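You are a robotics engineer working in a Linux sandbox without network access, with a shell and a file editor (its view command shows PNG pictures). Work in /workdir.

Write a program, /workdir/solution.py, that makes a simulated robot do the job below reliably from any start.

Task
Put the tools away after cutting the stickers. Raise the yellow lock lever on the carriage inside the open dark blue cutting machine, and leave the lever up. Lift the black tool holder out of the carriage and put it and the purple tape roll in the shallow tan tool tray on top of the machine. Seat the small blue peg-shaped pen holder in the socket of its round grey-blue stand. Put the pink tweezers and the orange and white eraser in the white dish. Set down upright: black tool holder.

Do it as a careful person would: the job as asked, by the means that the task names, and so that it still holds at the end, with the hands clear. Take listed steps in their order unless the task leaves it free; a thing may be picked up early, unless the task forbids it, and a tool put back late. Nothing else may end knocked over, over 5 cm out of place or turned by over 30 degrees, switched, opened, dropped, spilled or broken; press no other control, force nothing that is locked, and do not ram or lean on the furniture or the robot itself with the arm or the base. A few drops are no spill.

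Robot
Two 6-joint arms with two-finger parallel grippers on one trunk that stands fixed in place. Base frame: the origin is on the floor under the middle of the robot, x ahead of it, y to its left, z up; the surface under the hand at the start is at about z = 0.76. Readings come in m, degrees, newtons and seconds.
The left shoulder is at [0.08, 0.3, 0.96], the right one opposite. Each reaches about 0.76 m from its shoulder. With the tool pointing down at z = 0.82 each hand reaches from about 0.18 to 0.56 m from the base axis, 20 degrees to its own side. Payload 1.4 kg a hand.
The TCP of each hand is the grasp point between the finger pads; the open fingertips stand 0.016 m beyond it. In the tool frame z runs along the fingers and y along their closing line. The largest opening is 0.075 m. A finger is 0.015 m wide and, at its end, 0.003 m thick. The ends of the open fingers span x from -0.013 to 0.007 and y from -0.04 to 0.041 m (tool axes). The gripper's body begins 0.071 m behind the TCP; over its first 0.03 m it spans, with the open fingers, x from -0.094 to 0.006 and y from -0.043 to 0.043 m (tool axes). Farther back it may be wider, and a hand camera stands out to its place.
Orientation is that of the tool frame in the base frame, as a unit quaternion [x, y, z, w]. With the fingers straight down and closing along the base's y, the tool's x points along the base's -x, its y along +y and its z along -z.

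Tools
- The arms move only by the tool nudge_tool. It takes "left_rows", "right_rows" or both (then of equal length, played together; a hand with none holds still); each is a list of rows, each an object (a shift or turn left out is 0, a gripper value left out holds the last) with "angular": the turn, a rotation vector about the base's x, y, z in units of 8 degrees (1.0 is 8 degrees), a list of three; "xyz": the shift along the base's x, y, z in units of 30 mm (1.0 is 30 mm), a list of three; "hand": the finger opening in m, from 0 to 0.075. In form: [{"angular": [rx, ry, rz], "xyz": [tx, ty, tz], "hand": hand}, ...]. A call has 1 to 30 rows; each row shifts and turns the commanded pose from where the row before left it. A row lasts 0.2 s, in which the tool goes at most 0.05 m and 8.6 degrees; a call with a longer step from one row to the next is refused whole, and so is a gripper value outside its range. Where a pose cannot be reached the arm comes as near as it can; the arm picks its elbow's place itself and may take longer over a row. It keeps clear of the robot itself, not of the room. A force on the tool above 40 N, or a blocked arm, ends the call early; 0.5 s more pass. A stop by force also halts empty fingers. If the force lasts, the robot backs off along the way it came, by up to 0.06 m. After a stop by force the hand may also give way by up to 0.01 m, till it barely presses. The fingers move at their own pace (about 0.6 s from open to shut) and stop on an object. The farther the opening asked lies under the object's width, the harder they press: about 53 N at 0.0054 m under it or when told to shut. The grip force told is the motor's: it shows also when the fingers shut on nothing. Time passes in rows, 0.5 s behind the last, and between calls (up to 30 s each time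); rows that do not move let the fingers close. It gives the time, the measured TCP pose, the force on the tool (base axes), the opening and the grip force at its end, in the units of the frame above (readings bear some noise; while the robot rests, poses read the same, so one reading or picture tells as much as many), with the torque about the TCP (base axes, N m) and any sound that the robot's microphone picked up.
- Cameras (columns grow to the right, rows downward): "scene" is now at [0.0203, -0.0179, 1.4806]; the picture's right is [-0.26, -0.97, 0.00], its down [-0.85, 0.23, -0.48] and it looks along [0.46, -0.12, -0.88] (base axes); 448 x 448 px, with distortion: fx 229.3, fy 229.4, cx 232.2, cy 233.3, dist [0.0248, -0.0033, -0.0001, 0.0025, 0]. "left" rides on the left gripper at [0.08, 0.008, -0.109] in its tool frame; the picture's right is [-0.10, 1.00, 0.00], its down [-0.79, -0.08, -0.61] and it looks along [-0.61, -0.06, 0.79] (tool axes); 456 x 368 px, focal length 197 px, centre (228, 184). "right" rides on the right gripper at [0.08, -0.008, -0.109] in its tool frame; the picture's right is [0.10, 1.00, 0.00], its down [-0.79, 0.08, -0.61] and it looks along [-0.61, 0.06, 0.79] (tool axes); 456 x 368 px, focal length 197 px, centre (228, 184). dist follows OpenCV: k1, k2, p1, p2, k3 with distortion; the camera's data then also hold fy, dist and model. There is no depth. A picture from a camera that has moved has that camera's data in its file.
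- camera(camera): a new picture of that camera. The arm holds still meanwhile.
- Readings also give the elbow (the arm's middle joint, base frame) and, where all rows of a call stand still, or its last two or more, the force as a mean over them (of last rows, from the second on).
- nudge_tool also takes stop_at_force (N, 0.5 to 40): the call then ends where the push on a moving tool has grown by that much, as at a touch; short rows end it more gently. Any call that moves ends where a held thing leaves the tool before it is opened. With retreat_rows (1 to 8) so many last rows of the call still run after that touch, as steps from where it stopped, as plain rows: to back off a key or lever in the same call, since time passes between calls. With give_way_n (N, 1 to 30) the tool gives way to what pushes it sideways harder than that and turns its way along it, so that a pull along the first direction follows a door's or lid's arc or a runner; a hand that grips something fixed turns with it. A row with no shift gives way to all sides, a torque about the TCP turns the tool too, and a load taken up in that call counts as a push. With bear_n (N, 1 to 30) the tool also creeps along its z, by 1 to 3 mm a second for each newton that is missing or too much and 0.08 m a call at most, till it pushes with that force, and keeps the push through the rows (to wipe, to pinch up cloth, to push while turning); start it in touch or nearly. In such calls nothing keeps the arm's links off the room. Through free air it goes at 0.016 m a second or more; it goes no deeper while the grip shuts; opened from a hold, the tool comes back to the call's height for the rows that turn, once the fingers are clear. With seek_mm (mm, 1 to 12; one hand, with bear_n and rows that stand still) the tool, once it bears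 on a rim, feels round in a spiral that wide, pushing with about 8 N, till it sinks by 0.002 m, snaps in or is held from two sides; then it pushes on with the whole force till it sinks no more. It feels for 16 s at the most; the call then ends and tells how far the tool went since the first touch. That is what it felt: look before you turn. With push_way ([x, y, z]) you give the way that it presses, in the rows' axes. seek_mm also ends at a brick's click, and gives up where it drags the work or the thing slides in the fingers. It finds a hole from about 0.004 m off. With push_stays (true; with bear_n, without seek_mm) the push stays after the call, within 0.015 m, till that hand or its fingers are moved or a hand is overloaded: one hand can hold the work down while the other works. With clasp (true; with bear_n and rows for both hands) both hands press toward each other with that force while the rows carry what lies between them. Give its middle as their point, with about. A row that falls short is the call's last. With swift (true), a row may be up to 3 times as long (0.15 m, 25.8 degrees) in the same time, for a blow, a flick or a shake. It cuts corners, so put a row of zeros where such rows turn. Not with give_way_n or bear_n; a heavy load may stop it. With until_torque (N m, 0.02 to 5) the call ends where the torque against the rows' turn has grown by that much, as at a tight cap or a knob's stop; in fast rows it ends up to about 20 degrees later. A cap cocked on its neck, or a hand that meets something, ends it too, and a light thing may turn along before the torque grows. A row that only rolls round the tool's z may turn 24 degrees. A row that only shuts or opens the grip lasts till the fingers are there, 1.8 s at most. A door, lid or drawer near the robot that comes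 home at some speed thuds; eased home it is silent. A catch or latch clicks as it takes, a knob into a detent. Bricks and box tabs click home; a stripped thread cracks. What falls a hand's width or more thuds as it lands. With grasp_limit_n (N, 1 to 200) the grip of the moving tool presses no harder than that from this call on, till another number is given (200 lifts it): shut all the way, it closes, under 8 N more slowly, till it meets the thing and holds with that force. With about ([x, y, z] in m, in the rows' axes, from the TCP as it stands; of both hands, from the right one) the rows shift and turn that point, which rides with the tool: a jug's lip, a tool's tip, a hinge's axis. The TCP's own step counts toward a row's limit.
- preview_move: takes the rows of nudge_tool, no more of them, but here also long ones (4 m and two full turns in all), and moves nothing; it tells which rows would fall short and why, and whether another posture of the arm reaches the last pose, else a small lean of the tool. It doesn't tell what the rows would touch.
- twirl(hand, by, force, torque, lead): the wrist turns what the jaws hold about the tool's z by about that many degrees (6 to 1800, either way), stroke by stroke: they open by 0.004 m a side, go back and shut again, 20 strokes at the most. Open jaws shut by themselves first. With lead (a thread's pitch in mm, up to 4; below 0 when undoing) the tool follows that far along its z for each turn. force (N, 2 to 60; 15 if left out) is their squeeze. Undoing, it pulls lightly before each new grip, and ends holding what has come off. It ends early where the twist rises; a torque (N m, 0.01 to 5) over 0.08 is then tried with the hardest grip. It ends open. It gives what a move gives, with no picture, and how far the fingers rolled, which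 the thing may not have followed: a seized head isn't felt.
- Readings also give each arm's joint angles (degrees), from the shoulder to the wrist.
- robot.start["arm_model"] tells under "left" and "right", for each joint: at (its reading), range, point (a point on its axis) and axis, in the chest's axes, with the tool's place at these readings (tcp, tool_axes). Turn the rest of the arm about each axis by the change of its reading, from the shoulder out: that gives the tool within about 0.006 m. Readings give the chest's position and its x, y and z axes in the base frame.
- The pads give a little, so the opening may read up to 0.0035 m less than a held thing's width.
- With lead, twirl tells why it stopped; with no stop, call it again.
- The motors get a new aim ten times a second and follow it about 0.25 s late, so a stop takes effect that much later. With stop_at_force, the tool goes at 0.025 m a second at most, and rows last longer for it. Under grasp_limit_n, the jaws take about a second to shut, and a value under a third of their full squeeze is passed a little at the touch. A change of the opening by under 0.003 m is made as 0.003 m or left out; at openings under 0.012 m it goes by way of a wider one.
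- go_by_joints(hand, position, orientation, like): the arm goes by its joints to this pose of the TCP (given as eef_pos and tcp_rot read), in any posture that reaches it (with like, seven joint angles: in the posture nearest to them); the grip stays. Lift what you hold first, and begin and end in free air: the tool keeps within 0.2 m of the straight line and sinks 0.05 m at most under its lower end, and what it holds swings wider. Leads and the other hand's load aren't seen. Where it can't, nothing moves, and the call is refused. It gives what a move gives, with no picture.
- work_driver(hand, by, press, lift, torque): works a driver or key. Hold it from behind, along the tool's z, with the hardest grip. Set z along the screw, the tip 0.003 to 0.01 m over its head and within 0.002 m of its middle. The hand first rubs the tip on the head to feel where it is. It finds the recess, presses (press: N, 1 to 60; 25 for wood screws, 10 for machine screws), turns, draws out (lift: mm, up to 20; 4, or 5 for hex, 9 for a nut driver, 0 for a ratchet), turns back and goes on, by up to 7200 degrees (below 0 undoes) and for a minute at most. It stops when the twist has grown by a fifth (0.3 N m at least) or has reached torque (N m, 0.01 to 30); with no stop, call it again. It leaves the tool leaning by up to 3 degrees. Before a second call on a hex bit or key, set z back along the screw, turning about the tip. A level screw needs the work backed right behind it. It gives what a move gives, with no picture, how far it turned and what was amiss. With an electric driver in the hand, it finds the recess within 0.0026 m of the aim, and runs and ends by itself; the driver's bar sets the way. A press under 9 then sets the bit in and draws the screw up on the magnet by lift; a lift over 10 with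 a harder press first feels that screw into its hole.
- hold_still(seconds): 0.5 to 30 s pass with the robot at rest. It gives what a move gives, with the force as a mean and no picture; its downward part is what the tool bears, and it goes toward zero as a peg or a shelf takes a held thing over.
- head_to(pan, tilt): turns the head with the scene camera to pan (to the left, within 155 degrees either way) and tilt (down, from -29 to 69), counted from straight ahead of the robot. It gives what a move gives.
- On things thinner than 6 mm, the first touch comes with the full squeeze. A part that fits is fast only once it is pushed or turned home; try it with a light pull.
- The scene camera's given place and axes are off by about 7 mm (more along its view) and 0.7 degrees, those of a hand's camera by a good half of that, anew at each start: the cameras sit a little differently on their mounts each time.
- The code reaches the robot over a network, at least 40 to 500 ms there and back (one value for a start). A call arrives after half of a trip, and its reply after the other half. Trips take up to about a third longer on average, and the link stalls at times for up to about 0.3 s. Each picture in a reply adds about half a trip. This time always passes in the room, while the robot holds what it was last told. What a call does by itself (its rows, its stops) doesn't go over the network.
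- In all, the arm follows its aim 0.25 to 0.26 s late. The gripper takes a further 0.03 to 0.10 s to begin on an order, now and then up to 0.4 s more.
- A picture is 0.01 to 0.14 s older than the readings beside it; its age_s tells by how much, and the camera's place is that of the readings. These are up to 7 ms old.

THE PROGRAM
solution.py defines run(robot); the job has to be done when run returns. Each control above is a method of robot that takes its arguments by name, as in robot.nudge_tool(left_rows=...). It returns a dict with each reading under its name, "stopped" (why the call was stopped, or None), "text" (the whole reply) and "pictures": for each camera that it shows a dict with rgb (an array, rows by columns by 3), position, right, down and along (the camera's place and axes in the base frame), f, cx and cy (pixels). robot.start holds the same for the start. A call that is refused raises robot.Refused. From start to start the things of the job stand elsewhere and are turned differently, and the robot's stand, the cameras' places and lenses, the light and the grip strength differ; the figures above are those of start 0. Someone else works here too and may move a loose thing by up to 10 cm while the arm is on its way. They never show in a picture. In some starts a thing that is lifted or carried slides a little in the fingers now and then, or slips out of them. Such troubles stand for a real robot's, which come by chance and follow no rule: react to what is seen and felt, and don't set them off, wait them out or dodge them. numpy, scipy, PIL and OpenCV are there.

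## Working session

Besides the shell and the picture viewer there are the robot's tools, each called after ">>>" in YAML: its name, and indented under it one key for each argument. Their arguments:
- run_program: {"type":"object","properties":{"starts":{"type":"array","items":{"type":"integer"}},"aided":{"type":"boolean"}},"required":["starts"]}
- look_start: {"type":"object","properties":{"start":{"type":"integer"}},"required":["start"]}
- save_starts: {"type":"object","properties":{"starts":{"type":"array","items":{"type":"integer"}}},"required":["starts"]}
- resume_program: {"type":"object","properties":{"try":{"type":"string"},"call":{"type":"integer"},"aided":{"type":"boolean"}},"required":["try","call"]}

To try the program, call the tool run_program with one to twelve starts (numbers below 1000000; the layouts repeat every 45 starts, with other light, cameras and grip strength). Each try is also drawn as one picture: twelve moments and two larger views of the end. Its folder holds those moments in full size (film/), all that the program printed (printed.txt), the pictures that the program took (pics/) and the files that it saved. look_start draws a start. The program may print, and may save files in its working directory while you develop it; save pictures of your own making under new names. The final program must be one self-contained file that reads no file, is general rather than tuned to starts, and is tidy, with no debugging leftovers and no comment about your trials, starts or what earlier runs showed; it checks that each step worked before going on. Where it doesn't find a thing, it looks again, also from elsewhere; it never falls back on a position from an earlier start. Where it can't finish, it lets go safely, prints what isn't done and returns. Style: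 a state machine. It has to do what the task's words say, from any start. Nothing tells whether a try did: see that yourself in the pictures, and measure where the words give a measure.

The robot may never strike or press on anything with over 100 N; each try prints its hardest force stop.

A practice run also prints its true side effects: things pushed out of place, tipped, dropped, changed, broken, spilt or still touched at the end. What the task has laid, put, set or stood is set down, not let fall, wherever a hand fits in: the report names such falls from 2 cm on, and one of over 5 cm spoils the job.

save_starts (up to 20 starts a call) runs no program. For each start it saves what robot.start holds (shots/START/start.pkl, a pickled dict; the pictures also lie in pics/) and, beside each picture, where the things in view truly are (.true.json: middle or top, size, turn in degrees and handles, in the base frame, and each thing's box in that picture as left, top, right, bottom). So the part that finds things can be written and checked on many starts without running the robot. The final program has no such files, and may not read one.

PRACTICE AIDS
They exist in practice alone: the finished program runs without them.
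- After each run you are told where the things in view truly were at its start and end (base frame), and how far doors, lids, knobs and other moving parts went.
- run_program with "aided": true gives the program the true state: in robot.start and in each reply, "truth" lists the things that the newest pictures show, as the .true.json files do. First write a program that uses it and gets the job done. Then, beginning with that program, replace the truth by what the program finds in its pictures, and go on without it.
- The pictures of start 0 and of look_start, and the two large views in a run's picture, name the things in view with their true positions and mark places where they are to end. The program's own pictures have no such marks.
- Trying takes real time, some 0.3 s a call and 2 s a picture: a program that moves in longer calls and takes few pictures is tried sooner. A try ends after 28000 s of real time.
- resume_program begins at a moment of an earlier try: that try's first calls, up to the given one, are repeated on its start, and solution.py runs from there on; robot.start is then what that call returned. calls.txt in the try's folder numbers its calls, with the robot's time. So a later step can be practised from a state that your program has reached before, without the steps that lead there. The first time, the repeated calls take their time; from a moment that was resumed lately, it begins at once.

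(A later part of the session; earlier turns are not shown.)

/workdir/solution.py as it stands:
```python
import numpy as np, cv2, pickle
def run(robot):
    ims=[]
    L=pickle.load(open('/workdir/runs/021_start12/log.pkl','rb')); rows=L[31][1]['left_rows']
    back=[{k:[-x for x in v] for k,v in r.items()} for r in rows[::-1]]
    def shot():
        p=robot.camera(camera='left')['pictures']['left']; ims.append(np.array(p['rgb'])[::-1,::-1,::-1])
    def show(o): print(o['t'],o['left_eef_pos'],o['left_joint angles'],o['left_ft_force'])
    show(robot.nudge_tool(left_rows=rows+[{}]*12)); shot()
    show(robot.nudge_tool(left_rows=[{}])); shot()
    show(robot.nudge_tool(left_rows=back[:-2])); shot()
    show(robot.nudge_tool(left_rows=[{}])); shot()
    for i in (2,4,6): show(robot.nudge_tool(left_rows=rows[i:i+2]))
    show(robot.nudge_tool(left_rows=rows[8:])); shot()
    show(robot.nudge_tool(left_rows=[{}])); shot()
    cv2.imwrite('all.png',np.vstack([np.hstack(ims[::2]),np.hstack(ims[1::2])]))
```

```bash
cd /workdir && cat src/p5*.py src/p6*.py
```

```text
# ---------------------------------------------------------------- the loose things

class Colour:
    """A range of hue (degrees from red toward blue), of saturation and of light.

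    A faint colour is one that the machine has too, so it only counts beside the machine.
    """

    def __init__(self, hue=(-180, 180), saturation=(0, 9), light=(15, 999), faint=False):
        self.ranges, self.faint = np.array([hue, saturation, light], float), faint

    def mask(self, picture):
        light, red, blue = tints(cv2.GaussianBlur(picture.layers, (0, 0), 0.8))
        values = np.dstack([np.arctan2(blue, red) / DEG, np.hypot(red, blue), light])
        mask = ((values >= self.ranges[:, 0]) & (values <= self.ranges[:, 1])).all(2) & ~picture.blind
        return mask & ~picture.covered(MACHINE_PARTS, picture.pose, 1) if self.faint else mask


class Kind:
    """How a thing looks and can rest. Its frame has z up and the origin under its middle.

    Its parts have one of the colours; its trim, if any, is a second colour with parts of its own.
    The contrasts are those of the parts, and maybe of the trim, to what lies behind. A rest is a
    tilt about y (degrees), the origin's height (mm) and whether the heading shows. Least is the
    fit that a sighting needs where the thing isn't known to be.
    """

    def __init__(self, name, colours, parts, contrasts, trim=None, rests=((0, 0, False),), least=0.65):
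        self.name, self.colours, self.contrasts, self.trim = name, colours, contrasts, trim
        self.rests, self.least = rests, least
        self.coloured = np.concatenate(parts)
        self.parts = parts + (trim[1] if trim else [])
        self.points = np.concatenate(self.parts)
        self.middle = (self.points.min(0) + self.points.max(0)) / 2

    def match(self, pose, picture, camera, doubt):
        """The pose refined until the thing's outline lies on the picture's, and the share of it found."""
        middle = apply(pose, self.middle)
        outline = Outline([apply(pose, part) for part in self.parts[:len(self.contrasts)]], self.contrasts)
        match = search(outline, picture, camera, doubt, middle)
        return camera @ inverse(match.camera) @ pose, match.score * (match.count >= 14)


class DullKind(Kind):
    """A dark grey thing. Its edges are too weak to follow, so it is matched by its area."""

    def match(self, pose, picture, camera, doubt):
        light, red, blue = tints(cv2.GaussianBlur(picture.layers, (0, 0), 0.8))
        dull = np.clip(1.5 - np.hypot(red, blue) / 0.14, 0, 1)
        own = light[picture.covered(self.parts, inverse(pose) @ camera)]
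        if pose[2, 3] > COVER_TOP + 0.03:
            dull *= np.clip((130 - light) / 40, 0, 1)
        elif len(own):
            dull *= np.clip(4 * (light + 5) / (np.median(own) + 5) - 1.6, 0, 1)

        def fit(trial):
            body, halo = (picture.covered(self.parts, inverse(trial) @ camera, margin) & ~picture.blind
                          for margin in (0, 3))
            shown = picture.shows(picture.pixels(apply(trial, self.points), camera)).mean()
            return dull[body].mean() - dull[halo & ~body].mean() if body.sum() > 20 and shown > 0.6 else 0

        axes = np.sqrt(doubt)[2:5]
        if picture.grazes(apply(pose, self.middle)):
            along = unit((pose - camera)[:3, 3] * [1, 1, 0])
            axes[:, 3:] += np.outer(axes[:, 3:] @ along, 0.4 * UP - along)
        for size in (1, 1, 0.5, 0.5, 0.25, 0.12):
            steps = np.array(list(product((0, -size, size), repeat=3))) @ axes
            pose = max(twisted(pose, steps[:27 if axes[0, 2] > DEG else 9], apply(pose, self.middle)), key=fit)
        return pose, 0.3 + fit(pose)


PEG_TOP = [lathe((13.5, 29.5), (13.5, 32)), lathe((8.7, 32), (8.7, 48.7), (7.6, 50))]
PEG_BARREL = [lathe((8.5, 29.5), (8.5, 13.5), (6, 9), (4.5, 0))]
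PEG_RESTS = ((0, 0, False), (73, 4.3, True), (105, 21.5, True))

HOLDER = DullKind("black tool holder", [Colour(saturation=(0, 0.1), light=(5, most)) for most in (42, 60, 85)],
                  PEG_TOP + [lathe((8, 29.5), (8, 6.5), (5.2, 0))], [], None, PEG_RESTS)
PEN = Kind("pen holder",
           [Colour((85, 112), (0.3, 9)), Colour((65, 104), (0.13, 9), faint=True),
            Colour((60, 125), (0.1, 9), faint=True)],
           PEG_TOP, [(0, 0, 0.35)] * 2, (Colour(saturation=(0, 0.11), light=(30, 999)), PEG_BARREL),
           PEG_RESTS, 0.55)
TAPE = Kind("tape roll", [Colour((55, 90), (0.12, 0.5), (30, 999))], [lathe((23.2, 0), (23.2, 15))], [(0, 0, 0.25)])
STAND = Kind("stand", [Colour((138, 180), (0.08, 0.35), (22, 999))],
             [lathe((30, 0), (30, 3), (14, 10)), lathe((13.5, 10), (13.5, 30))], [(0, -0.15, 0.15)] * 2)
DISH = Kind("dish", [Colour(saturation=(0, 0.08), light=(least, 999)) for least in (85, 120, 160)],
            [lathe((60.6, 38), (59.6, 41))], [(0.6, 0, 0)],
            (Colour(saturation=(0, 0.2), light=(25, 999)), [lathe((30, 0), (50, 18), (60.6, 38))]))
TWEEZERS = Kind("tweezers", [Colour((3, 42), (0.16, 9), (30, 999))],
                [np.r_[cuboid([-63], (-4.3, 4.3), (0, 2)), cuboid([20], (-5.1, 5.1), (0, 5))],
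                 np.r_[cuboid([20], (-3.5, 3.5), (0, 5)), cuboid([51], (-1.5, 1.5), (0, 6))]],
                [(0, 0.25, 0.22)] * 2,
                (Colour(saturation=(0, 0.15), light=(50, 999)), [cuboid((53, 63), (0, 4), (0, 6))]),
                ((0, 0, True),), 0.5)
ERASER = Kind("eraser", [Colour((-62, -20), (0.48, 9), (28, 999)), Colour((-48, -20), (0.36, 9), (75, 999))],
              [cuboid((-29, 8), (-11.1, 11.1), (0, 12))], [(0, 0.23, -0.16), (0.3, -0.05, 0)],
              (Colour(saturation=(0, 0.15), light=(60, 999)), [cuboid((-31, 31), (-10.3, 10.3), (0.8, 11.2))]),
              ((0, 0, True),), 0.5)

# Level surfaces from the highest down: height, then the ranges of x and y.
SURFACES = ((TRAY_FLOOR, (0.035, 0.112), (-0.01, 0.21)), (0.894, (0.013, 0.14), (-0.265, 0.265)),
            (COVER_TOP, (-0.203, -0.06), (-0.229, 0.229)), (0.792, (-0.06, 0.14), (-0.23, 0.23)),
            (TABLE, (TABLE_EDGE - 0.03, 0.15), (-0.65, 0.65)))


class Sighting:
    """A thing's pose in the machine's frame, the height that it rests on, and how well it fitted.

    An exact sighting is one whose outline has been found in a close picture.
    """

    def __init__(self, kind, pose, floor, score, exact=False):
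        self.kind, self.pose, self.floor, self.score, self.exact = kind, pose, floor, score, exact
        self.middle = apply(pose, kind.middle)
        self.upright = pose[2, 2] > 0.9
        self.in_sleeve = floor == SLEEVE[2]

    def refined(self, picture):
        """This sighting made exact by the picture; None if too little of the outline shows."""
        if np.linalg.norm(self.middle - picture.pose[:3, 3]) > 0.38:
            return None
        kind = self.kind
        resting = moved(self.pose, (self.floor - apply(self.pose, kind.points)[:, 2].min()) * UP)
        has_heading = kind.rests[0][2] or not self.upright
        doubt = doubt_of((0, 0, 3 * has_heading), (6, 6, 1 if picture.sure else 5))
        pose, share = kind.match(resting, picture, picture.pose, doubt)
        return Sighting(kind, pose, self.floor, share, True) if share > 0.7 else None

    def differs(self, other, tolerance):
        turned = np.linalg.norm(twist_between(other.pose, self.pose)[:3])
        return apart(self.middle, other.middle) > tolerance or turned > 12 * DEG


def centroid(mask):
    return np.argwhere(mask).mean(0)[::-1]


def fit_blob(kind, picture, blob, trim, window, surfaces):
    """The resting pose in which the thing covers the blob best."""
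    corner = np.array([window[1].start, window[0].start])
    seen, open_view = centroid(blob) + corner, ~picture.blind[window]

    def attempt(rest, heading):
        rotation = yawed(heading) @ turn([0, rest[0] * DEG, 0])
        middle = rotation @ kind.coloured.mean(0) + UP * rest[1] * MM
        for floor, xs, ys in surfaces:
            x, y, height = picture.hits(seen, floor + middle[2])
            if xs[0] < x < xs[1] and ys[0] < y < ys[1]:
                break
        else:
            return Sighting(kind, frame(), TABLE, 0.0), heading
        pose = frame(rotation, [x - middle[0], y - middle[1], floor + rest[1] * MM])
        for _ in range(3):
            camera = inverse(pose) @ picture.pose
            drawn = picture.covered([kind.coloured], camera, window=window) & open_view
            if drawn.any():
                shift = picture.hits(seen, height) - picture.hits(centroid(drawn) + corner, height)
                pose = moved(pose, np.clip(shift, -0.03, 0.03))
        score = (drawn & blob).sum() / (drawn | blob).sum()
        if kind.trim:
            expected = picture.covered(kind.trim[1], camera, window=window) & open_view & ~drawn
            score *= 1 - 0.4 * (expected & ~trim).sum() / (expected.sum() + 0.2 * blob.sum())
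        score *= 0.5 + 0.5 * picture.shows(picture.pixels(kind.points, camera), 0).mean()
        return Sighting(kind, pose, floor, score), heading

    def best(rest, headings):
        return max((attempt(rest, heading) for heading in headings), key=lambda result: result[0].score)

    rough = []
    for rest in kind.rests:
        sighting, heading = best(rest, range(0, 360 if rest[2] else 1, 12))
        if rest[2] and sighting.score > 0.25:
            rough += [best(rest, heading + end + np.arange(-9, 9.1, 1.5))[0] for end in (0, 180)]
        else:
            rough.append(sighting)
    sighting = max(rough, key=lambda one: one.score + 0.05 * one.upright)
    exact = max(filter(None, (one.refined(picture) for one in rough if one.score > max(0.35, 0.6 * sighting.score))),
                key=lambda one: one.score, default=None)
    if exact:
        exact.score = (exact.score + sighting.score) / 2
    return exact or sighting


def sightings(kind, picture, surfaces=SURFACES):
    """All places where the picture seems to show the thing, the best first."""
    trim = (kind.trim[0] if kind.trim else Colour()).mask(picture)
    size = np.linalg.norm(np.ptp(kind.coloured, axis=0))
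    found = []
    for colour in kind.colours:
        if any(sighting.score > 0.75 for sighting in found):
            break
        mask = cv2.morphologyEx(colour.mask(picture).astype(np.uint8), cv2.MORPH_CLOSE, np.ones((3, 3)))
        for contour in cv2.findContours(mask, cv2.RETR_LIST, cv2.CHAIN_APPROX_SIMPLE)[0]:
            middle, radius = cv2.minEnclosingCircle(contour)
            depth = apply(inverse(picture.pose), picture.hits(np.array(middle), TABLE + 0.02))[2]
            share = 2 * (radius + 0.5) * min(depth, 1.2) / picture.focal[0] / size
            if radius < 1.2 or not 0.25 < share < 8 or cv2.contourArea(contour, True) > 0:
                continue
            (x, y), reach = np.round(middle).astype(int), int(3 * radius + 6)
            window = np.s_[max(y - reach, 0):y + reach, max(x - reach, 0):x + reach]
            blob = cv2.fillConvexPoly(np.zeros_like(mask), cv2.convexHull(contour), 1)[window] > 0
            blob &= ~picture.blind[window]
            if (mask[window] & blob).sum() > 0.4 * blob.sum():
                found.append(fit_blob(kind, picture, blob, trim[window], window, surfaces))
    distinct = []
    for sighting in sorted(found, key=lambda sighting: -sighting.score):
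        if sighting.score > 0.3 and all(np.linalg.norm(sighting.middle - s.middle) > 0.03 for s in distinct):
            distinct.append(sighting)
    return distinct


def level(height):
    """One endless level surface."""
    return ((height, (-9, 9), (-9, 9)),)


LEVER_COLOUR = Colour((-85, -52), (0.25, 9), (25, 999))
LEVER_PARTS = [cuboid((-13.7, -2), (-6.9, -2.1), (840, 848.7)), cuboid((-14.5, 0), (-8.3, -0.7), (835.7, 840.7))]
CARRIAGE = Outline([cuboid((17, 22), (-14, 33), (817.5, 865.5))], [(0.7, 0, 0)])


def lever_angle(picture, shift):
    """How far the lock lever stands open (degrees), given the carriage's shift along y; None if unseen."""
    parts = LEVER_PARTS + [cuboid((0, 13), (-8.3, -0.7), (835.7, 840.7))]
    camera = moved(picture.pose, [0, -shift, 0])
    near = picture.covered([cuboid((-16, 18), (-36, 2), (832, 852))], camera, 2)
    yellow = LEVER_COLOUR.mask(picture) & near
    fits = []
    for angle in range(0, LEVER_OPEN + 1, 5):
        swing = twisted(frame(), np.r_[UP * angle * DEG, 0, 0, 0], LEVER_PIVOT)
        drawn = picture.covered([apply(swing, part) for part in parts], camera) & ~picture.blind
        fits.append(((drawn & yellow).sum() / max((drawn | yellow).sum(), 1), angle))
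    return max(fits)[1] if max(fits)[0] > 0.3 else None


def lever_stroke(first, last):
    """The fingertip's way round the pivot between two angles (degrees), at the height of the lever's tab."""
    angles = np.linspace(first, last, 9)
    radii = np.interp(angles, (-22, 0, 20), (25.3, 23.3, 22.8)) * MM
    return LEVER_PIVOT + 0.8447 * UP - yawed(angles)[:, :, 0] * radii[:, None]


def in_tray(place):
    return (abs(place[:2] - [0.074, 0.1]) < [0.025, 0.095]).all()


def stands_in_tray(picture, place):
    """Whether the holder shows about there in the tray, and upright rather than toppled."""
    rotations = np.eye(3), *yawed(np.arange(0, 360, 45)) @ turn([0, 73 * DEG, 0])
    upright, *toppled = (HOLDER.match(frame(rotation, [*place[:2], TRAY_FLOOR]), picture, picture.pose,
                                      doubt_of(0, 4))[1] for rotation in rotations)
    trace("  holder fit %.2f %.2f" % (upright, max(toppled)))  # dev
    return upright > max(0.65, *toppled)


def seen_in_dish(kind, picture, dish):
    """Whether the thing's colour, even if paled by the white round it, shows inside the dish's rim."""
    inside = picture.covered([apply(dish.pose, lathe((55, 40)))], picture.pose)
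    hue, saturation, light = kind.colours[0].ranges
    colour = Colour(hue + [-8, 8], saturation * [0.55, 1], light).mask(picture)
    resting = moved(dish.pose, 0.015 * UP)
    area = np.mean([picture.covered([apply(resting @ frame(yawed(heading)), kind.coloured)], picture.pose).sum()
                    for heading in (0, 45, 90, 135)])
    return (colour & inside).sum() > (0.07 if kind is TWEEZERS else 0.2) * area


# ---------------------------------------------------------------- obstacles
# An obstacle is an upright prism: x, y, heading, half length, half width, ring, radius, top.
# It fills all within its radius of a rectangle or, if it is hollow, of a ring round that.

def block(xs, ys, top, place=np.eye(4)):
    middle = apply(place, [np.mean(xs) * MM, np.mean(ys) * MM, 0])
    return (*middle[:2], heading_of(place), (np.ptp(xs) / 2 - 4) * MM, (np.ptp(ys) / 2 - 4) * MM,
            0, 4 * MM, top * MM)


FURNITURE = [
    block((-390, 2000), (-2000, 2000), 760),                                      # table
    block((-203, -50), (-229, 229), 795.5), block((-60, 140), (-230, 230), 792),  # cover, bed
    block((15, 140), (-230, 230), 886), block((15, 39), (-230, 230), 894),        # tray, its rim
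< truncated lines 283-299 >
...  for part in sighting.kind.parts:
        points = apply(inverse(level) @ sighting.pose, part)
        middle, half = (points.min(0) + points.max(0)) / 2, np.ptp(points, axis=0) / 2
        radius = half[:2].min()
        rows.append((*apply(level, middle)[:2], heading_of(level), *(half[:2] - radius), 0, radius,
                     middle[2] + half[2]))
    return rows


def gaps(poses, spheres, obstacles):
    """For each pose, the distance of each of the spheres that ride on it to the nearest obstacle."""
    x, y, heading, half_length, half_width, ring, radius, top = np.transpose(obstacles)
    points = apply(poses[..., None, :, :], spheres[:, :3])[..., None]
    x, y, above = points[..., 0, :] - x, points[..., 1, :] - y, points[..., 2, :] - top
    cos, sin = np.cos(heading * DEG), np.sin(heading * DEG)
    beside = abs(np.hypot(np.maximum(abs(x * cos + y * sin) - half_length, 0),
                          np.maximum(abs(y * cos - x * sin) - half_width, 0)) - ring) - radius
    distance = np.hypot(np.maximum(beside, 0), np.maximum(above, 0)) + np.minimum(np.maximum(beside, above), 0)
    return distance.min(-1) - spheres[:, 3]


def hand_spheres(arm, opening):
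    """Spheres (x, y, z, radius in the tool frame) that cover the hand, its camera and the wrist."""
    fingers = (((-5, 5), 1.5, 14, 2), ((-14, 4), 2, 4, 3), ((-21, 4), 3, -6, 3), ((-35, 2), 7, -25, 6),
               ((-48, 0), 11, -45, 9), ((-62, -30, -2), 13, -63, 11))
    rows = [(x, side * (opening / MM / 2 + y), z, radius)
            for xs, y, z, radius in fingers for x in xs for side in (-1, 1)]
    rows += [(x, y, -85, 15) for x in (-80, -44, -8) for y in (-32, 0, 32)]
    rows += [(-44, 0, -120, 33), (-44, 0, -165, 33), (-44, 0, -215, 45), (15, 0, -120, 10), (48, 0, -120, 10),
             (82, 8 * arm.sign, -112, 18)]
    return np.array(rows) * MM


# ---------------------------------------------------------------- planning

class Grip:
    """A way to hold a thing, with lengths in mm and angles in degrees.

    The fingers go round it at the opening and shut on its width, with their tips that far above
    its foot and the pad's point over one of the spots along its x. They come from one of the
    sides; a skew from that side is one that a round thing doesn't mind or a light one turns by.
    """

    def __init__(self, width, opening, tips, force, pad=(-1, 0, 9), spots=(0,), sides=(0,),
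                 skews=range(0, 360, 10), rolls=(0,), leans=range(-40, 69, 3), cost=0):
        self.width, self.opening, self.force = width * MM, opening * MM, force
        spot, side, skew, lean, roll = np.array(list(product(spots, sides, skews, leans, rolls))).T
        rotation = turn(np.outer(roll, [DEG, 0, 0])) @ aim(0, lean)
        origin = -rotation @ pad * MM
        corners = cuboid((-7, 7), (-width / 2 - 2, width / 2 + 2), [16])
        origin[:, 2] = tips * MM - (rotation[:, 2] @ corners.T).min(1)
        place = np.outer(spot, [MM, 0, 0])
        self.tools = frame(yawed(side + skew), place) @ frame(rotation, origin)
        self.holds = inverse(frame(yawed(side), place) @ frame(rotation, origin))
        self.costs = cost + (roll / 10) ** 2 + ((spot - spots[0]) / 20) ** 2

    def fits(self, opening):
        """Whether shut fingers with this opening have the thing between them."""
        return 0.4 * self.width < opening < self.width + 4 * MM


ROLLS = (-24, -12, 0, 12, 24)
PEG_GRIPS = [Grip(17.4, opening, 36, 200, leans=range(-40, 78, 3), cost=cost) for opening, cost in ((40, 0), (29, 2))]
SLEEVE_GRIPS = [Grip(17.4, 30, tips, 200, (-1, 0, 10), leans=range(50, 69, 2), cost=cost)
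                for tips, cost in ((34.5, 0), (37, 1.5))]
GRIPS = {
    HOLDER: PEG_GRIPS,
    PEN: PEG_GRIPS,
    TAPE: [Grip(45.5, 66, 1.5, 20), Grip(45.5, 58, 1.5, 20, cost=3)],
    TWEEZERS: [Grip(10.5, 27, 0.5, 200, (3, 0, 13), (5, 25, -15, -30), (0, 180), (0,), ROLLS),
               Grip(10.5, 36, 0.5, 200, (3, 0, 13), (5,), (0, 180), (-35, -20, 20, 35), ROLLS, cost=5)],
    ERASER: [Grip(22.5, 42, 1.5, 20, (-1, 0, 9), (-4, -16, 14), (0, 180), (0,), ROLLS),
             Grip(61, 75, 1.5, 20, (-1, 0, 9), (1,), (90, 270), (0,), (0,), cost=3),
             Grip(22.5, 50, 1.5, 20, (-1, 0, 9), (-4,), (0, 180), (-25, 25), ROLLS, cost=5)],
}


class Load:
    """A thing in the hand: its grip, and its pose in the tool frame."""

    def __init__(self, kind, grip, pose):
        self.kind, self.grip, self.pose = kind, grip, pose

    def spheres(self):
        points = apply(self.pose, self.kind.points[::1 + len(self.kind.points) // 40])
        return np.c_[points, np.full(len(points), 2 * MM)]


def spread(centres, tilts=((0, 0),), shifts=((0, 0),)):
    """Poses round the centres at every heading, tilted about and shifted (mm) along their x and y."""
    rows = np.array([(*centre, *shift, 0, *tilt, 0, heading) for centre, shift, tilt, heading
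                     in product(centres, shifts, tilts, range(0, 360, 10))])
    poses = frame(yawed(rows[:, 9]), rows[:, :3]) @ frame(turn(rows[:, 6:9] * DEG), rows[:, 3:6] * MM)
    return poses, np.linalg.norm(rows[:, 6:9], axis=1)


def lowered(poses, points, surface):
    """The poses moved down or up until one of the points touches the surface, a function of places."""
    points = apply(poses[:, None], points)
    return moved(poses, np.outer((surface(points) - points[..., 2]).max(1), UP))


def dish_goals(kind, things):
    dish = things[DISH]

    def bowl(points):
        return dish.pose[2, 3] + np.interp(apart(points, dish.middle), *DISH_SHAPE.T, right=0)

    if kind is TWEEZERS:
        poses = spread([dish.middle], product([0], (-34, -24, -17, -10, 10, 17, 24, 34)),
                       product((-22, 22), (-11, 11)))[0]
    else:
        tilts = [*product((-22, -11, 11, 22), [0]), *product([0], (-44, -33, -22, -11, 0, 11, 22, 33, 44))]
        poses = spread([dish.middle], tilts, [*product([0], (-26, -15, 0, 15, 26)), (-15, 0), (15, 0)])[0]
    poses = lowered(poses, np.linspace(kind.points, kind.points * [0, 1, 1], 12).reshape(-1, 3), bowl)
    falls = np.repeat([0, 7 * MM, 14 * MM], len(poses))
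    poses = moved(np.tile(poses, (3, 1, 1)), np.outer(falls, UP))
    costs = (poses[:, 2, 3] - poses[:, 2, 3].min() + falls) / 0.006
    if kind is ERASER and TWEEZERS in things:
        ends = apply((inverse(things[TWEEZERS].pose) @ poses)[:, None], [(-0.03, 0, 0), (0.03, 0, 0)])[..., 1]
        costs += np.maximum(0.025 - abs(ends).min(1) * (ends.prod(1) > 0), 0) / 0.006
    return poses, costs


def goals(kind, things):
    """The poses in which a thing may be let go where it belongs, and a cost for each."""
    if kind is PEN:
        poses, tilts = spread([things[STAND].pose[:3, 3] + 4 * MM * UP])
        return poses, tilts
    if kind is HOLDER:
        spots = [(x, y, TRAY_FLOOR) for x in (0.07, 0.06, 0.053) for y in (0.03, 0.17)]
        poses, tilts = spread(spots, ((0, 0), (0, -2)))
        return poses, ((0.07 - poses[:, 0, 3]) / 0.01) ** 2 + 2 * tilts
    if kind is TAPE:
        ys = np.array([0.045, 0.07, 0.1, 0.13, 0.155])
        ys = ys[abs(ys - things[HOLDER].middle[1]) > 0.07] if HOLDER in things else ys
        poses, tilts = spread([(x, y, TRAY_FLOOR) for x in (0.073, 0.066) for y in ys], product([0], range(-40, 1, 8)))
        nearest = apply(poses[:, None], kind.points)[..., 0].min(1)
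        costs = (tilts / 12) ** 2 + (np.maximum(0.05 - nearest, 0) / 0.003) ** 2 + ((poses[:, 1, 3] - 0.1) / 0.06) ** 2
        return lowered(poses, kind.points, lambda points: TRAY_FLOOR), costs
    return dish_goals(kind, things)


def spare_places(kind, things, arm):
    """Free places to put a thing down on the way, from which this arm can take it on."""
    spots = [(-0.29, y, TABLE) for y in np.arange(-0.24, 0.25, 0.06)]
    spots += [(-0.14, y, COVER_TOP) for y in np.arange(-0.15, 0.16, 0.06) if kind is not PEN]
    others = np.reshape([thing.middle for thing in things.values() if thing.kind is not kind], (-1, 3))
    poses = spread([spot for spot in spots if (apart(others, spot) > 0.1).all()])[0]
    away = (poses[:, :3, 3] - arm.shoulder) * [1, 1, 0]
    askew = np.cross(unit(away), poses[:, :3, 0])[:, 2] * (kind in (TWEEZERS, ERASER))
    under_camera = apart(others, (poses[:, :3, 3] - 0.12 * unit(away))[:, None])
    return poses, (((np.linalg.norm(away, axis=1) - 0.45) / 0.08) ** 2 + 3 * askew ** 2
                   + 8 * np.exp(-(under_camera / 0.07) ** 2).sum(1))


def raised(arm, poses, height):
    """The poses lifted, and drawn in a little toward the shoulder so as to stay within reach."""
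    inward = unit((arm.shoulder - poses[..., :3, 3]) * [1, 1, 0])
    return moved(poses, height * (UP + 0.2 * inward))


def withdrawn(pose, length):
    """The pose moved up and back along the fingers."""
    return moved(pose, length * unit(UP - pose[:3, 2]))


def rate(arm, poses, opening, obstacles):
    """What speaks against each tool pose: obstacles, a strained arm, a poor view. Inf rules it out."""
    costs = np.full(len(poses), np.inf)
    within = np.linalg.norm(apply(poses, WRIST) - arm.shoulder, axis=1) < 0.625
    spheres = hand_spheres(arm, opening)
    scale = np.clip(spheres[:, 3], 2 * MM, 6 * MM)
    near = np.nonzero(within & (poses[:, 2, 2] < 0))[0]
    room = gaps(poses[near], spheres, obstacles) / scale
    near, room = near[room.min(1) > -0.3], room[room.min(1) > -0.3]
    if len(near):
        poses, hovering = poses[near], raised(arm, poses[near], 0.04)
        angles, reached = arm.solve(poses, arm.facing(poses))
        above, reached_above = arm.solve(hovering, angles)
        marks = apply(inverse(hovering @ arm.mount)[:, None], np.r_[MACHINE.start, MACHINE.end])
        in_view = (abs(marks[..., :2]) < 0.95 * marks[..., 2:]).all(-1).sum(1)
        lean = np.arccos(np.minimum(-poses[:, 2, 2], 1)) / DEG
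        cost = (np.exp(-room) @ scale / (2 * MM) + np.maximum(arm.strain(angles), arm.strain(above))
                + 2 * np.exp(-in_view / 8) + ((lean - 25) / 30) ** 2)
        costs[near] = np.where(reached & reached_above, cost, np.inf)
    return costs


def viewpoints(arm, point, obstacles):
    """Tool poses from which the hand's camera sees the point from well above, and a cost for each."""
    heading, lean, back = np.array(list(product(range(0, 360, 15), range(10, 71, 12), (0.06, 0.12, 0.19, 0.27)))).T
    height = max(point[2] + 0.12, 0.93 if arm.oriented else 1.0)
    poses = frame(aim(heading, lean), [*point[:2], height] - yawed(heading)[:, :, 0] * back[:, None])
    down = unit(apply(inverse(poses @ arm.mount), point))[:, 1]
    room = gaps(poses, hand_spheres(arm, 0.075), obstacles).min(1)
    return poses, (rate(arm, poses, 0.075, obstacles) + 10 * back + (np.maximum(down - 0.1, -0.1) / 0.4) ** 2
                   + 10 * (abs(down) > 0.55) + 20 * np.maximum(1 - room / 0.03, 0))


def alike(poses, pose):
    """Which of the poses are turned nearly like this one."""
    return np.linalg.norm(twist_between(poses, pose)[:, :3], axis=1) < 25 * DEG


def plan_poke(arms, way, rolls, obstacles):
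    """The arm and the tool's axes that suit best for moving the shut fingertips along a way."""
    heading, lean, roll = np.array(list(product(range(-45, -14, 5), range(49, 77, 3), rolls))).T
    rotations = aim(heading, lean) @ yawed(roll)
    starts, ends = (frame(rotations, point - rotations @ [0, 0, 0.016]) for point in (way[0], way[-1]))
    awkward = (abs(heading + 20) + abs(lean - 55) + abs(roll) / 2) / 10
    costs = [rate(arm, starts, 0, obstacles) + rate(arm, ends, 0, FURNITURE[:3]) + awkward for arm in arms]
    if np.min(costs) == np.inf:
        raise Setback("neither arm reaches the lock lever")
    side, number = np.unravel_index(np.argmin(costs), np.shape(costs))
    return arms[side], rotations[number]


def plan_release(arm, load, targets, obstacles):
    """The cost and the tool pose of the best way to set the load down at one of the targets."""
    order = np.argsort(targets[1])
    least, best = np.inf, None
    for batch in np.array_split(order, 1 + len(order) // 500):
        if targets[1][batch[0]] + 1 < least:
            poses = targets[0][batch] @ inverse(load.pose)
            costs = targets[1][batch] + rate(arm, poses, load.grip.width + 8 * MM, obstacles)
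            if costs.min() < least:
                least, best = costs.min(), poses[costs.argmin()]
    return least, best


class Plan:
    """Which arm takes a thing, with which tool pose in the thing's frame, and the load that it then has."""

    def __init__(self, arm, tool, load):
        self.arm, self.tool, self.load = arm, tool, load


def plan_grasp(arms, sighting, targets, obstacles, target_obstacles, failures):
    """The best plan for taking a thing so that it can be set down at one of the targets, or None.

    It shuns tool poses like those that have failed, and fingertips beyond the table's edge.
    """
    options = []
    for arm, grip in product(arms, SLEEVE_GRIPS if sighting.in_sleeve else GRIPS[sighting.kind]):
        poses = sighting.pose @ grip.tools
        tips = apply(poses[:, None], cuboid([0], np.array([-0.5, 0.5]) * grip.opening / MM, [16]))
        overhang = ((tips[..., 0] < TABLE_EDGE + 5 * MM) & (tips[..., 2] < TABLE + 0.01)).any(1)
        costs = (grip.costs + rate(arm, poses, grip.opening, obstacles) + 6 * overhang
                 + sum(3 * alike(poses, failure) for failure in failures))
        options += [(costs[i], Plan(arm, grip.tools[i], Load(sighting.kind, grip, grip.holds[i])))
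                    for i in np.nonzero(costs < np.inf)[0]]
    least, best, tried = np.inf, None, set()
    for cost, plan in sorted(options, key=lambda option: option[0]):
        key = (plan.arm, plan.load.grip, *np.round(plan.load.pose[:3, 2], 2))
        if key not in tried and cost + 1 < least:
            tried.add(key)
            total = cost + plan_release(plan.arm, plan.load, targets, target_obstacles)[0]
            if total < least:
                least, best = total, plan
    return best


def plan_route(arm, angles, spheres, obstacles):
    """Postures that take the hand to these joint angles, no higher than it needs to keep clear."""
    ends = np.array([arm.angles, angles])
    poses = arm.as_true(ends)[0]
    best, route = -np.inf, None
    for height in (0, 0.86, 0.9, 0.94, 0.98, 1.02, 1.06, 1.1):
        raised = arm.solve(moved(poses, np.outer(np.maximum(height - poses[:, 2, 3], 0), UP)), ends)[0]
        corners = np.array([ends[0], *raised, ends[1]])
        room = gaps(arm.as_true(np.linspace(corners[:-1], corners[1:], 24, axis=1))[0], spheres, obstacles).min(-1)
        margin = min(room[1].min() - 0.025, room[0].min() - min(room[0, 0], 0.025) + 3 * MM,
                     room[2].min() - min(room[2, -1], 0.025) + 3 * MM)
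        if margin > best:
            best, route = margin, corners[1:]
        if margin >= 0:
            break
    if best < -0.02:
        raise Setback(f"the {arm.side} arm has no clear way there")
    return route
```

```bash
cd /workdir && cat src/p1*.py src/p3*.py; cat dev/build.py dev/tail.py dev/sum.sh dev/f.sh
```

```text
from collections import Counter, defaultdict
from contextlib import suppress
from copy import copy
from itertools import product

import cv2
import numpy as np
from scipy.ndimage import gaussian_filter1d
from scipy.spatial.transform import Rotation

MM = 1e-3
DEG = np.pi / 180
UP = np.array([0.0, 0.0, 1.0])


# ---------------------------------------------------------------- geometry
# Poses are 4 x 4 matrices, twists are (turn, shift); both may come in batches.

def unit(vector):
    vector = np.asarray(vector, float)
    return vector / (np.linalg.norm(vector, axis=-1, keepdims=True) + 1e-12)


def apart(one, other):
    """The level distance between two places."""
    return np.linalg.norm((one - other)[..., :2], axis=-1)


def turn(vector):
    vector = np.asarray(vector, float)
    return Rotation.from_rotvec(vector.reshape(-1, 3).copy()).as_matrix().reshape(vector.shape + (3,))


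def frame(rotation=np.eye(3), origin=np.zeros(3)):
    batch = np.broadcast_shapes(np.shape(rotation)[:-2], np.shape(origin)[:-1])
    pose = np.zeros(batch + (4, 4))
    pose[..., :3, :3], pose[..., :3, 3], pose[..., 3, 3] = rotation, origin, 1
    return pose


def times(matrix, vector):
    return np.einsum("...ij,...j->...i", matrix, vector)


def inverse(pose):
    back = np.swapaxes(pose[..., :3, :3], -1, -2)
    return frame(back, -times(back, pose[..., :3, 3]))


def apply(pose, points):
    return times(pose[..., :3, :3], np.asarray(points, float)) + pose[..., :3, 3]


def moved(pose, shift):
    return frame(pose[..., :3, :3], pose[..., :3, 3] + shift)


def twisted(pose, twist, pivot=None):
    """The pose turned about the pivot (by default its own origin), then shifted."""
    pivot = pose[..., :3, 3] if pivot is None else pivot
    rotation = turn(twist[..., :3])
    return frame(rotation, pivot - times(rotation, pivot) + twist[..., 3:]) @ pose


def twist_between(start, end):
    rotation = end[..., :3, :3] @ np.swapaxes(start[..., :3, :3], -1, -2)
    vector = Rotation.from_matrix(rotation.reshape(-1, 3, 3)).as_rotvec()
    return np.concatenate([vector.reshape(rotation.shape[:-1]), end[..., :3, 3] - start[..., :3, 3]], -1)


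def doubt_of(angle, length):
    """The covariance of a twist, from its spread in degrees and mm (one value or three each)."""
    return np.diag(np.r_[np.ones(3) * angle * DEG, np.ones(3) * length * MM] ** 2 + 1e-14)


def yawed(heading):
    return turn(np.multiply.outer(heading, UP) * DEG)


def heading_of(pose):
    return np.arctan2(pose[1, 0], pose[0, 0]) / DEG


def aim(heading, lean):
    """Tool axes: the fingers swing from straight down toward the heading (degrees)."""
    return yawed(heading) @ turn(np.multiply.outer(lean, [0, -DEG, 0])) @ np.diag([-1.0, 1.0, -1.0])


def cuboid(xs, ys, zs):
    """The corners of a box, from its extents in mm."""
    return np.array([(x, y, z) for x in xs for y in ys for z in zs]) * MM


def lathe(*rings):
    """Points round a convex turned part, from (radius, height) pairs in mm."""
    angles = np.arange(0, 360, 10) * DEG
    return np.concatenate([np.c_[r * np.cos(angles), r * np.sin(angles), angles * 0 + z]
                           for r, z in rings]) * MM


# ---------------------------------------------------------------- the machine and the hand
# All places are in the machine's frame: x into the machine from the axis of the
# carriage's sleeve, y to the left from its middle, z up from the floor.

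TABLE = 0.76
TABLE_EDGE = -0.38
COVER_TOP = 0.7955
TRAY_FLOOR = 0.886
SLEEVE = np.array([0.0, 0.010, 0.804])
LEVER_PIVOT = np.array([0.013, -0.0045, 0.0])
LEVER_OPEN = 75
WRIST = np.array([-0.044, 0.0, -0.165])

MACHINE = Edges([
    (-65.6, 225, 795.7, -65.6, -225, 795.7, 0.87, -0.08, 0.19, 0),        # cover, hinge side
    (-202.7, 208, 795, -202.7, -208, 795, 0.79, 0.19, -0.34, 1),          # cover, orange strip
    (-195, 229.1, 795.5, -78, 229.1, 795.5, 0.3, -0.14, 0.21, 0),         # cover, ends
    (-78, -228.8, 795.5, -195, -228.8, 795.5, 0.3, -0.14, 0.21, 0),
    (-181, 173.2, 795.8, -79, 173.2, 795.8, 0.53, 0, -0.03, 1),           # cover, white lines
    (-181, -172.7, 795.8, -79, -172.7, 795.8, 0.53, 0, -0.03, 1),
    (-42.7, 215, 792, -42.7, -215, 792, -0.94, 0.03, -0.04, 0),           # bed
    (28.4, 150, 805.2, 28.4, -150, 805.2, 1.09, -0.02, 0.02, 1),          # feed rod
    (13.3, 210, 876, 13.3, -210, 876, -0.55, 0.04, -0.13, 0),             # housing, lip
    (22.8, 210, 893.2, 22.8, -20, 893.2, -0.79, 0.04, -0.09, 0),          # housing, top
    (14.1, 230.8, 806, 14.1, 230.8, 872, -0.43, -0.09, 0.14, 0),          # side panels
    (14.1, -229.9, 872, 14.1, -229.9, 806, -0.62, -0.09, 0.17, 0),
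    (22, 231.6, 894, 112, 231.6, 894, -0.32, -0.09, 0.18, 0),
    (107.5, 192, 887, 107.5, 8, 887, 0.65, 0.12, -0.17, 0),               # tray, back
    (-29, 182, 801.7, -29, 222, 801.7, 0.6, -0.02, 0.02, 0),              # mat guides
    (-29, -222, 801.7, -29, -182, 801.7, 0.6, -0.02, 0.02, 0),
    (23.3, -45, 905.2, 23.3, -215, 905.2, -0.82, 0.04, -0.07, 0),         # control panel
], blocks=[
    (-13, -12, 800, 13, 24, 853), (17, -16, 818, 36, 35, 866), (17, -228, 879, 34, 228, 891),
    (-29, 233, 760, 120, 266, 891), (-29, -266, 760, 120, -233, 891), (-54, 233, 760, 0, 266, 834),
    (-54, -266, 760, 0, -233, 834), (27, -222, 897, 116, -32, 904), (-201, -228, 772, -67, 228, 794.5),
    (-130, -228, 790, -128, 228, 800.5),                                  # hides edges seen too flat
])

MACHINE_PARTS = [cuboid((-203, -60), (-229, 229), (785, 796)),
                 np.r_[cuboid((-65, 140), (-266, 266), (760, 840)), cuboid((-40, 140), (-266, 266), [895])],
                 cuboid((22, 125), (-225, -28), (895, 927))]


def finger_edges(opening):
    """The outline of both fingers in the tool frame, as the hand's camera sees it."""
    rows = []
    for start, end, contrast in (((-42.4, 1.7, -25.4), (-10.9, -0.2, 9.6), -1),
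                                 ((7.2, 18.1, -40.8), (6.6, 4.5, -5.9), 1),
                                 ((6.8, 4.5, 0.6), (6.9, 1.6, 14.4), 1)):
        start, end = np.array([start, end]) + [0, opening / MM / 2, 0]
        rows.append((*start, *end, contrast, 0, 0, 0))
        rows.append((*end * [1, -1, 1], *start * [1, -1, 1], contrast, 0, 0, 0))
    return Edges(rows)


def hand_parts(opening):
    """The gripper's body and its two fingers as convex parts in the tool frame."""
    sections = (((-10, 7), (0, 2), [16]), ((-22, 7), (0, 5), [-4]),
                ((-52, 7), (0, 20), [-42]), ((-70, 7), (0, 24), [-70]))
    finger = np.concatenate([cuboid(*section) for section in sections]) + [0, opening / 2, 0]
    return [cuboid((-94, 8), (-47, 47), (-85, -62)), finger, finger * [1, -1, 1]]


def top_view(picture, camera, height, xs, ys):
    """The picture laid on a level plane: its layers, and where they are valid."""
    pixels = picture.pixels(np.stack([*np.meshgrid(xs, ys, indexing="ij"),
                                      np.full((len(xs), len(ys)), height)], -1), camera)
    return sample(cv2.GaussianBlur(picture.layers, (0, 0), 0.7), pixels), picture.shows(pixels, 0)


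def tints(layers):
    """Light, and the red and blue tints relative to it."""
    light = layers[..., 0]
    return light, layers[..., 1] / (light + 10), layers[..., 2] / (light + 10)


def find_machine(picture):
    """The robot's base in the machine's frame, found by the blue cover; None if it isn't seen."""
    grid = np.arange(-1.1, 1.1, 0.01)
    candidates = []
    for heading in range(-90, 91, 3):
        base = frame(yawed(-heading))
        layers, valid = top_view(picture, base @ picture.pose, COVER_TOP, grid, grid)
        light, red, blue = tints(layers)
        cover = (valid & (blue > 0.1) & (red < 0.02) & (light > 25)).astype(np.float32)
        merit = cv2.blur(cover, (45, 13)) * 2.5 - cv2.blur(cover, (51, 19)) * 2.5 * 0.9
        row, column = np.unravel_index(merit.argmax(), merit.shape)
        candidates.append((merit.max(), heading, moved(base, [-0.134 - grid[row], -grid[column], 0])))
    middle = np.array([-0.08, 0.0, 0.82])
    for _, _, base in sorted(candidates, reverse=True)[:4]:
        match = search(MACHINE, picture, base @ picture.pose, doubt_of((1, 1, 2.5), 12), middle)
        if match.score > 0.5 and match.count > 60:
            base = match.camera @ inverse(picture.pose)
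            level = yawed(heading_of(base))
            return frame(level, (middle - level @ apply(inverse(base), middle)) * [1, 1, 0])
    return None
import glob,sys
src=''.join(open(f).read() for f in sorted(glob.glob('/workdir/src/p*.py')))
if sys.argv[1:]==['final']: src=''.join(l for l in src.splitlines(True) if not l.rstrip().endswith('# dev'))
else: src+=open('/workdir/dev/tail.py').read()
compile(src,'solution.py','exec'); open('/workdir/solution.py','w').write(src); print(len(src.splitlines()),'lines')


# ---- development only
import pickle as _pickle, time as _time
np.set_printoptions(precision=1, suppress=True, linewidth=170)
_R = None
NAMES = {HOLDER:'contour holder',TAPE:'washi tape',PEN:'pen holder',TWEEZERS:'craft tweezers',ERASER:'eraser',STAND:'holder stand',DISH:'sorting dish'}
class _Rec:
    def __init__(s, robot):
        s._r=robot; s.start=robot.start; s.Refused=robot.Refused; s.L=[('start',{},robot.start)]; s.truth={}; s.t=0; s.M=None; s.old=[]
        import os
        if os.path.exists('/workdir/dev/replay.txt'):
            r,n=open('/workdir/dev/replay.txt').read().split(); s.old=_pickle.load(open(f'/workdir/runs/{r}/log.pkl','rb'))[:int(n)+1]; s.start=s.old[0][2]; s.L=[s.old[0]]
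        s.note(s.start); s.out=open('out.txt','w'); s.job=None
    def note(s,o):
        s.fresh=[]
        for t in o.get('truth',[]) or []:
            if 'centre' in t or 'centre' not in s.truth.get(t['name'],{}): s.truth[t['name']]=t; s.fresh.append(t['name'])
        h=s.truth.get('craft plotter')
        if h and 'centre' in h and s.M is None:
            a=np.radians(h['yaw']+90); s.M=frame(yawed(h['yaw']+90),np.array([*h['centre'][:2],0])-yawed(h['yaw']+90)@[.032,0,0])
    def fault(s,n,kw,o):
        import os,json
        if 'faults' not in s.__dict__:
            F=json.load(open('/workdir/dev/faults.json')) if os.path.exists('/workdir/dev/faults.json') else {}
            s.faults=dict(F.get(os.getcwd().split('start')[-1].split('/')[0],F.get('any',{}))); trace('faults',os.getcwd(),s.faults) if F else 0
        a=s.job and s.job.arm
        if n=='nudge_tool' and a and a.load and a.load.kind.name in s.faults:
            k=a.load.kind.name; s.faults[k]-=1
            if s.faults[k]<=0:
                del s.faults[k]; trace('INJECT drop',k,a.pose[:3,3]*1e3)
                s._r.nudge_tool(**{a.side+'_rows':[{'hand':min(.075,a.opening+.02)},{},{}]}); o=s._r.nudge_tool(**{a.side+'_rows':[{'hand':0.},{},{},{}]})
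        return o
    def __getattr__(s,n):
        def f(**kw):
            if len(s.L)<len(s.old):
                assert s.old[len(s.L)][0]==n,(len(s.L),n,s.old[len(s.L)][0]); o=s.old[len(s.L)][2]
                if isinstance(o,str): s.L.append((n,kw,o)); raise s.Refused(o)
            else:
                try: o=getattr(s._r,n)(**kw)
                except s.Refused as e: s.L.append((n,kw,str(e))); raise
                o=s.fault(n,kw,o)
            s.L.append((n,kw,o)); s.note(o); s.t=o.get('t',s.t)
            if 'heard' in o.get('text',''): trace('  heard',o['text'].split('heard')[1][:60].strip())
            if n=='camera' and s.job and s.job.arm and s.job.arm.side==kw['camera']:
                a=s.job.arm; o['est']=dict(mount=a.mount,load=a.load and (a.load.kind.name,a.load.pose),cast=a.cast,pose=a.pose,opening=a.opening)
                if a.load and NAMES[a.load.kind] in s.fresh and s.M is not None:
                    t=s.truth[NAMES[a.load.kind]]; P=a.pose@a.load.pose; e=Sighting(a.load.kind,P,0,0).middle-apply(inverse(s.M),t['centre'])
                    trace('  load err',e*1e3,'tilt est %.1f true'%np.degrees(np.arccos(min(1,P[2,2]))),t['tilt'],'w %.1f'%(a.opening*1e3))
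            return o
        return f
def trace(*a):
    if _R: print('%3d %4.0f'%(len(_R.L)-1,_R.t),*a,file=_R.out,flush=True)
def note_look(a,p):
    if _R and 'est' in _R.L[-1][2]: _R.L[-1][2]['est'].update(pose=a.pose,sure=p.sure,load=a.load and (a.load.kind.name,a.load.pose))
def note_move(a):
    if _R and a.load and NAMES[a.load.kind] in _R.fresh and _R.M is not None and 'centre' in _R.truth[NAMES[a.load.kind]]:
        t=_R.truth[NAMES[a.load.kind]]; P=a.pose@a.load.pose; e=np.r_[a.pose[:3,:3].T@(apply(inverse(_R.M),t['centre'])-Sighting(a.load.kind,P,0,0).middle)*1e3,t['tilt']-np.degrees(np.arccos(min(1,P[2,2])))]
        if abs(e-getattr(a.load,"was",0)).max()>6: trace('  SLIDE? tool xyz, tilt',e,'w %.1f'%(a.opening*1e3))
        a.load.was=e
def fmt(a,b): return twist_between(a,b)*([1/DEG]*3+[1e3]*3)
def describe(P):
    z=P[:3,2]; h=np.degrees(np.arctan2(-P[0,1],P[1,1])); l=np.degrees(np.arctan2(z[:2]@[np.cos(h*DEG),np.sin(h*DEG)],-z[2])); return '%.0f/%.0f'%(h,l)+('/r%.0f'%np.degrees(np.arcsin(P[2,1])) if abs(P[2,1])>.05 else '')
def trace_thing(job,s):
    t=_R.truth.get(NAMES[s.kind]) if _R else None; e=''
    if t and _R.M is not None and ('centre' in t or 'top' in t): e='err %s'%((s.middle-apply(inverse(_R.M),t.get('centre',t.get('top'))))[:2]*1e3)
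    trace('  saw',s.kind.name,'%.2f'%s.score+'*'*s.exact,np.round(s.middle*1e3).astype(int),'hd %.0f'%heading_of(s.pose),'' if s.upright else 'LYING',e)
def run(robot):
    global _R
    _R=_Rec(robot); t0=_time.process_time()
    try:
        _R.job=Job(_R); _R.job.run()
    except Exception:
        import traceback; trace(traceback.format_exc()); raise
    finally:
        trace('cpu %.0f'%(_time.process_time()-t0))
        if _R.M is not None:
            for k,n in NAMES.items():
                t=_R.truth.get(n,{})
                if 'centre' in t: trace('last',n,np.round(apply(inverse(_R.M),t['centre'])*1e3),t.get('tilt'))
        _pickle.dump(_R.L,open('log.pkl','wb'))
# usage: sum.sh RUNPREFIX
for d in /workdir/runs/$1_start*; do echo "--- ${d##*/}: $(grep -h "SETBACK\|SLIDE\|resync\|heard\|Error\|cpu\|== put_aside\|== hunt" $d/out.txt | sed 's/  */ /g; s/SLIDE? tool xyz, tilt/SL/; s/^ //' | cut -d' ' -f1,3- | cut -c1-90 | tr '\n' ';' | cut -c1-${2:-700})"; done
# usage: f.sh RUN from_call to_call [extra grep -v pattern]
grep -v "${4:-  look\|  sink}" /workdir/runs/$1/out.txt | awk -v a=$2 -v b=$3 '/== survey/{sv=1} /== (choose)/{sv=0} !(sv&&/saw/) && $1>=a && $1<=b' | grep -v "== choose\|== survey" | sed 's/  */ /g' | cut -c1-130
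```

```bash
cd /workdir && python dev/build.py && cat dev/t50.py && ls runs | tail -12 && grep -n "resync\|SETBACK\|== " runs/021_start12/out.txt | sed -n 1,200p | awk '{printf "%s; ", $0}' | sed 's/  */ /g' | cut -c1-2500
```

```text
1961 lines
import pickle,numpy as np,sys
np.set_printoptions(precision=1,suppress=True,linewidth=170)
r,side,name,a,b=sys.argv[1:]
L=pickle.load(open(f'/workdir/runs/{r}/log.pkl','rb'))
for i in range(int(a),int(b)):
    n,kw,o=L[i]
    s=''
    if n=='nudge_tool':
        R=kw.get(side+'_rows',[{}]); s=str(len(R))+str(np.sum([r.get('xyz',[0,0,0]) for r in R],0)*30)+str(np.sum([r.get('angular',[0,0,0]) for r in R],0)*8)
    t=[t for t in o.get('truth',[]) if t['name']==name]
    q=o.get(side+'_joint angles')
    print(i,n[:5],o.get('t'),s,np.array(o[side+'_eef_pos'])*1e3 if q else '',q and [q[k] for k in (1,3,4)],o.get(side+'_ft_force'),o.get('heard') or '', t and t[0].get('centre'), o['text'].split('\n')[0][:80] if n=='nudge_tool' and not o['text'].startswith('t:') else '')
020_start22
020_start23
020_start25
020_start26
021_start12
021_start2
021_start21
021_start24
021_start26
021_start27
022_start12
023_start12
1: 0 0 == prepare None; 3: 8 26 == survey None; 10: 10 27 == choose None; 11: 10 27 == unlock lever; 29: 32 74 SETBACK the lock lever can't be seen; 30: 32 74 == recover lever; 31: 32 74 == survey lever; 38: 36 86 == choose lever; 39: 36 86 == unlock lever; 46: 42 100 SETBACK the lock lever stands otherwise than thought; 47: 42 100 == recover lever; 48: 43 103 == survey lever; 55: 47 114 == choose lever; 56: 47 114 == unlock lever; 71: 67 151 == choose lever; 72: 67 151 == approach black tool holder; 74: 67 151 == extract black tool holder; 84: 83 181 == carry black tool holder; 85: 83 181 == put_aside black tool holder; 92: 96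 206 == survey black tool holder; 99:100 219 == choose black tool holder; 100:100 219 == approach black tool holder; 109:106 239 == grasp black tool holder; 114:115 257 == carry black tool holder; 118:118 267 == set_down black tool holder; 124:128 283 == check black tool holder; 129:131 289 == survey black tool holder; 136:134 298 == choose black tool holder; 137:134 298 == approach tape roll; 145:138 308 == grasp tape roll; 153:151 332 == carry tape roll; 159:154 341 == set_down tape roll; 161:155 343 resync [-0.1 -2.5 5.5 -3.6 -0.3 -0. ]; 163:156 344 resync [-0. 2.6 -2.6 5.8 -0. -0. ]; 165:157 348 resync [ 0. -6.7 10.7 -7. 0.3 0. ]; 171:164 366 == check tape roll; 176:166 371 == survey tape roll; 182:170 381 == choose tape roll; 183:170 381 == approach pen holder; 191:175 396 == grasp pen holder; 196:187 415 SETBACK the fingers did not get the pen holder; 197:187 415 == recover pen holder; 198:188 418 == survey pen holder; 204:192 428 == choose pen holder; 205:192 428 == approach pen holder; 213:197 443 == grasp pen holder; 218:206 458 == carry pen holder; 223:208 461 == seat pen holder; 230:225 493 == check pen holder; 235:228 498 == survey pen holder; 239:232 509 == choose pen holder; 240:232 509 == approach tweezers; 248:237 526 == grasp tweezers; 255:246 542 == carry tweezers; 260:248 548 == set_down tweezers; 263:255 562 == check tweezers; 268:258 567 == survey tweezers; 271:261 574 == choose tweezers; 272:261 574 == approach eraser; 280:266 590 == grasp eraser; 287:276 608 == carry eraser; 292:278 614 == set_down eraser; 295:285 629 == check eraser; 301:288 633 == survey eraser; 302:289 639 == choose eraser; 
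```

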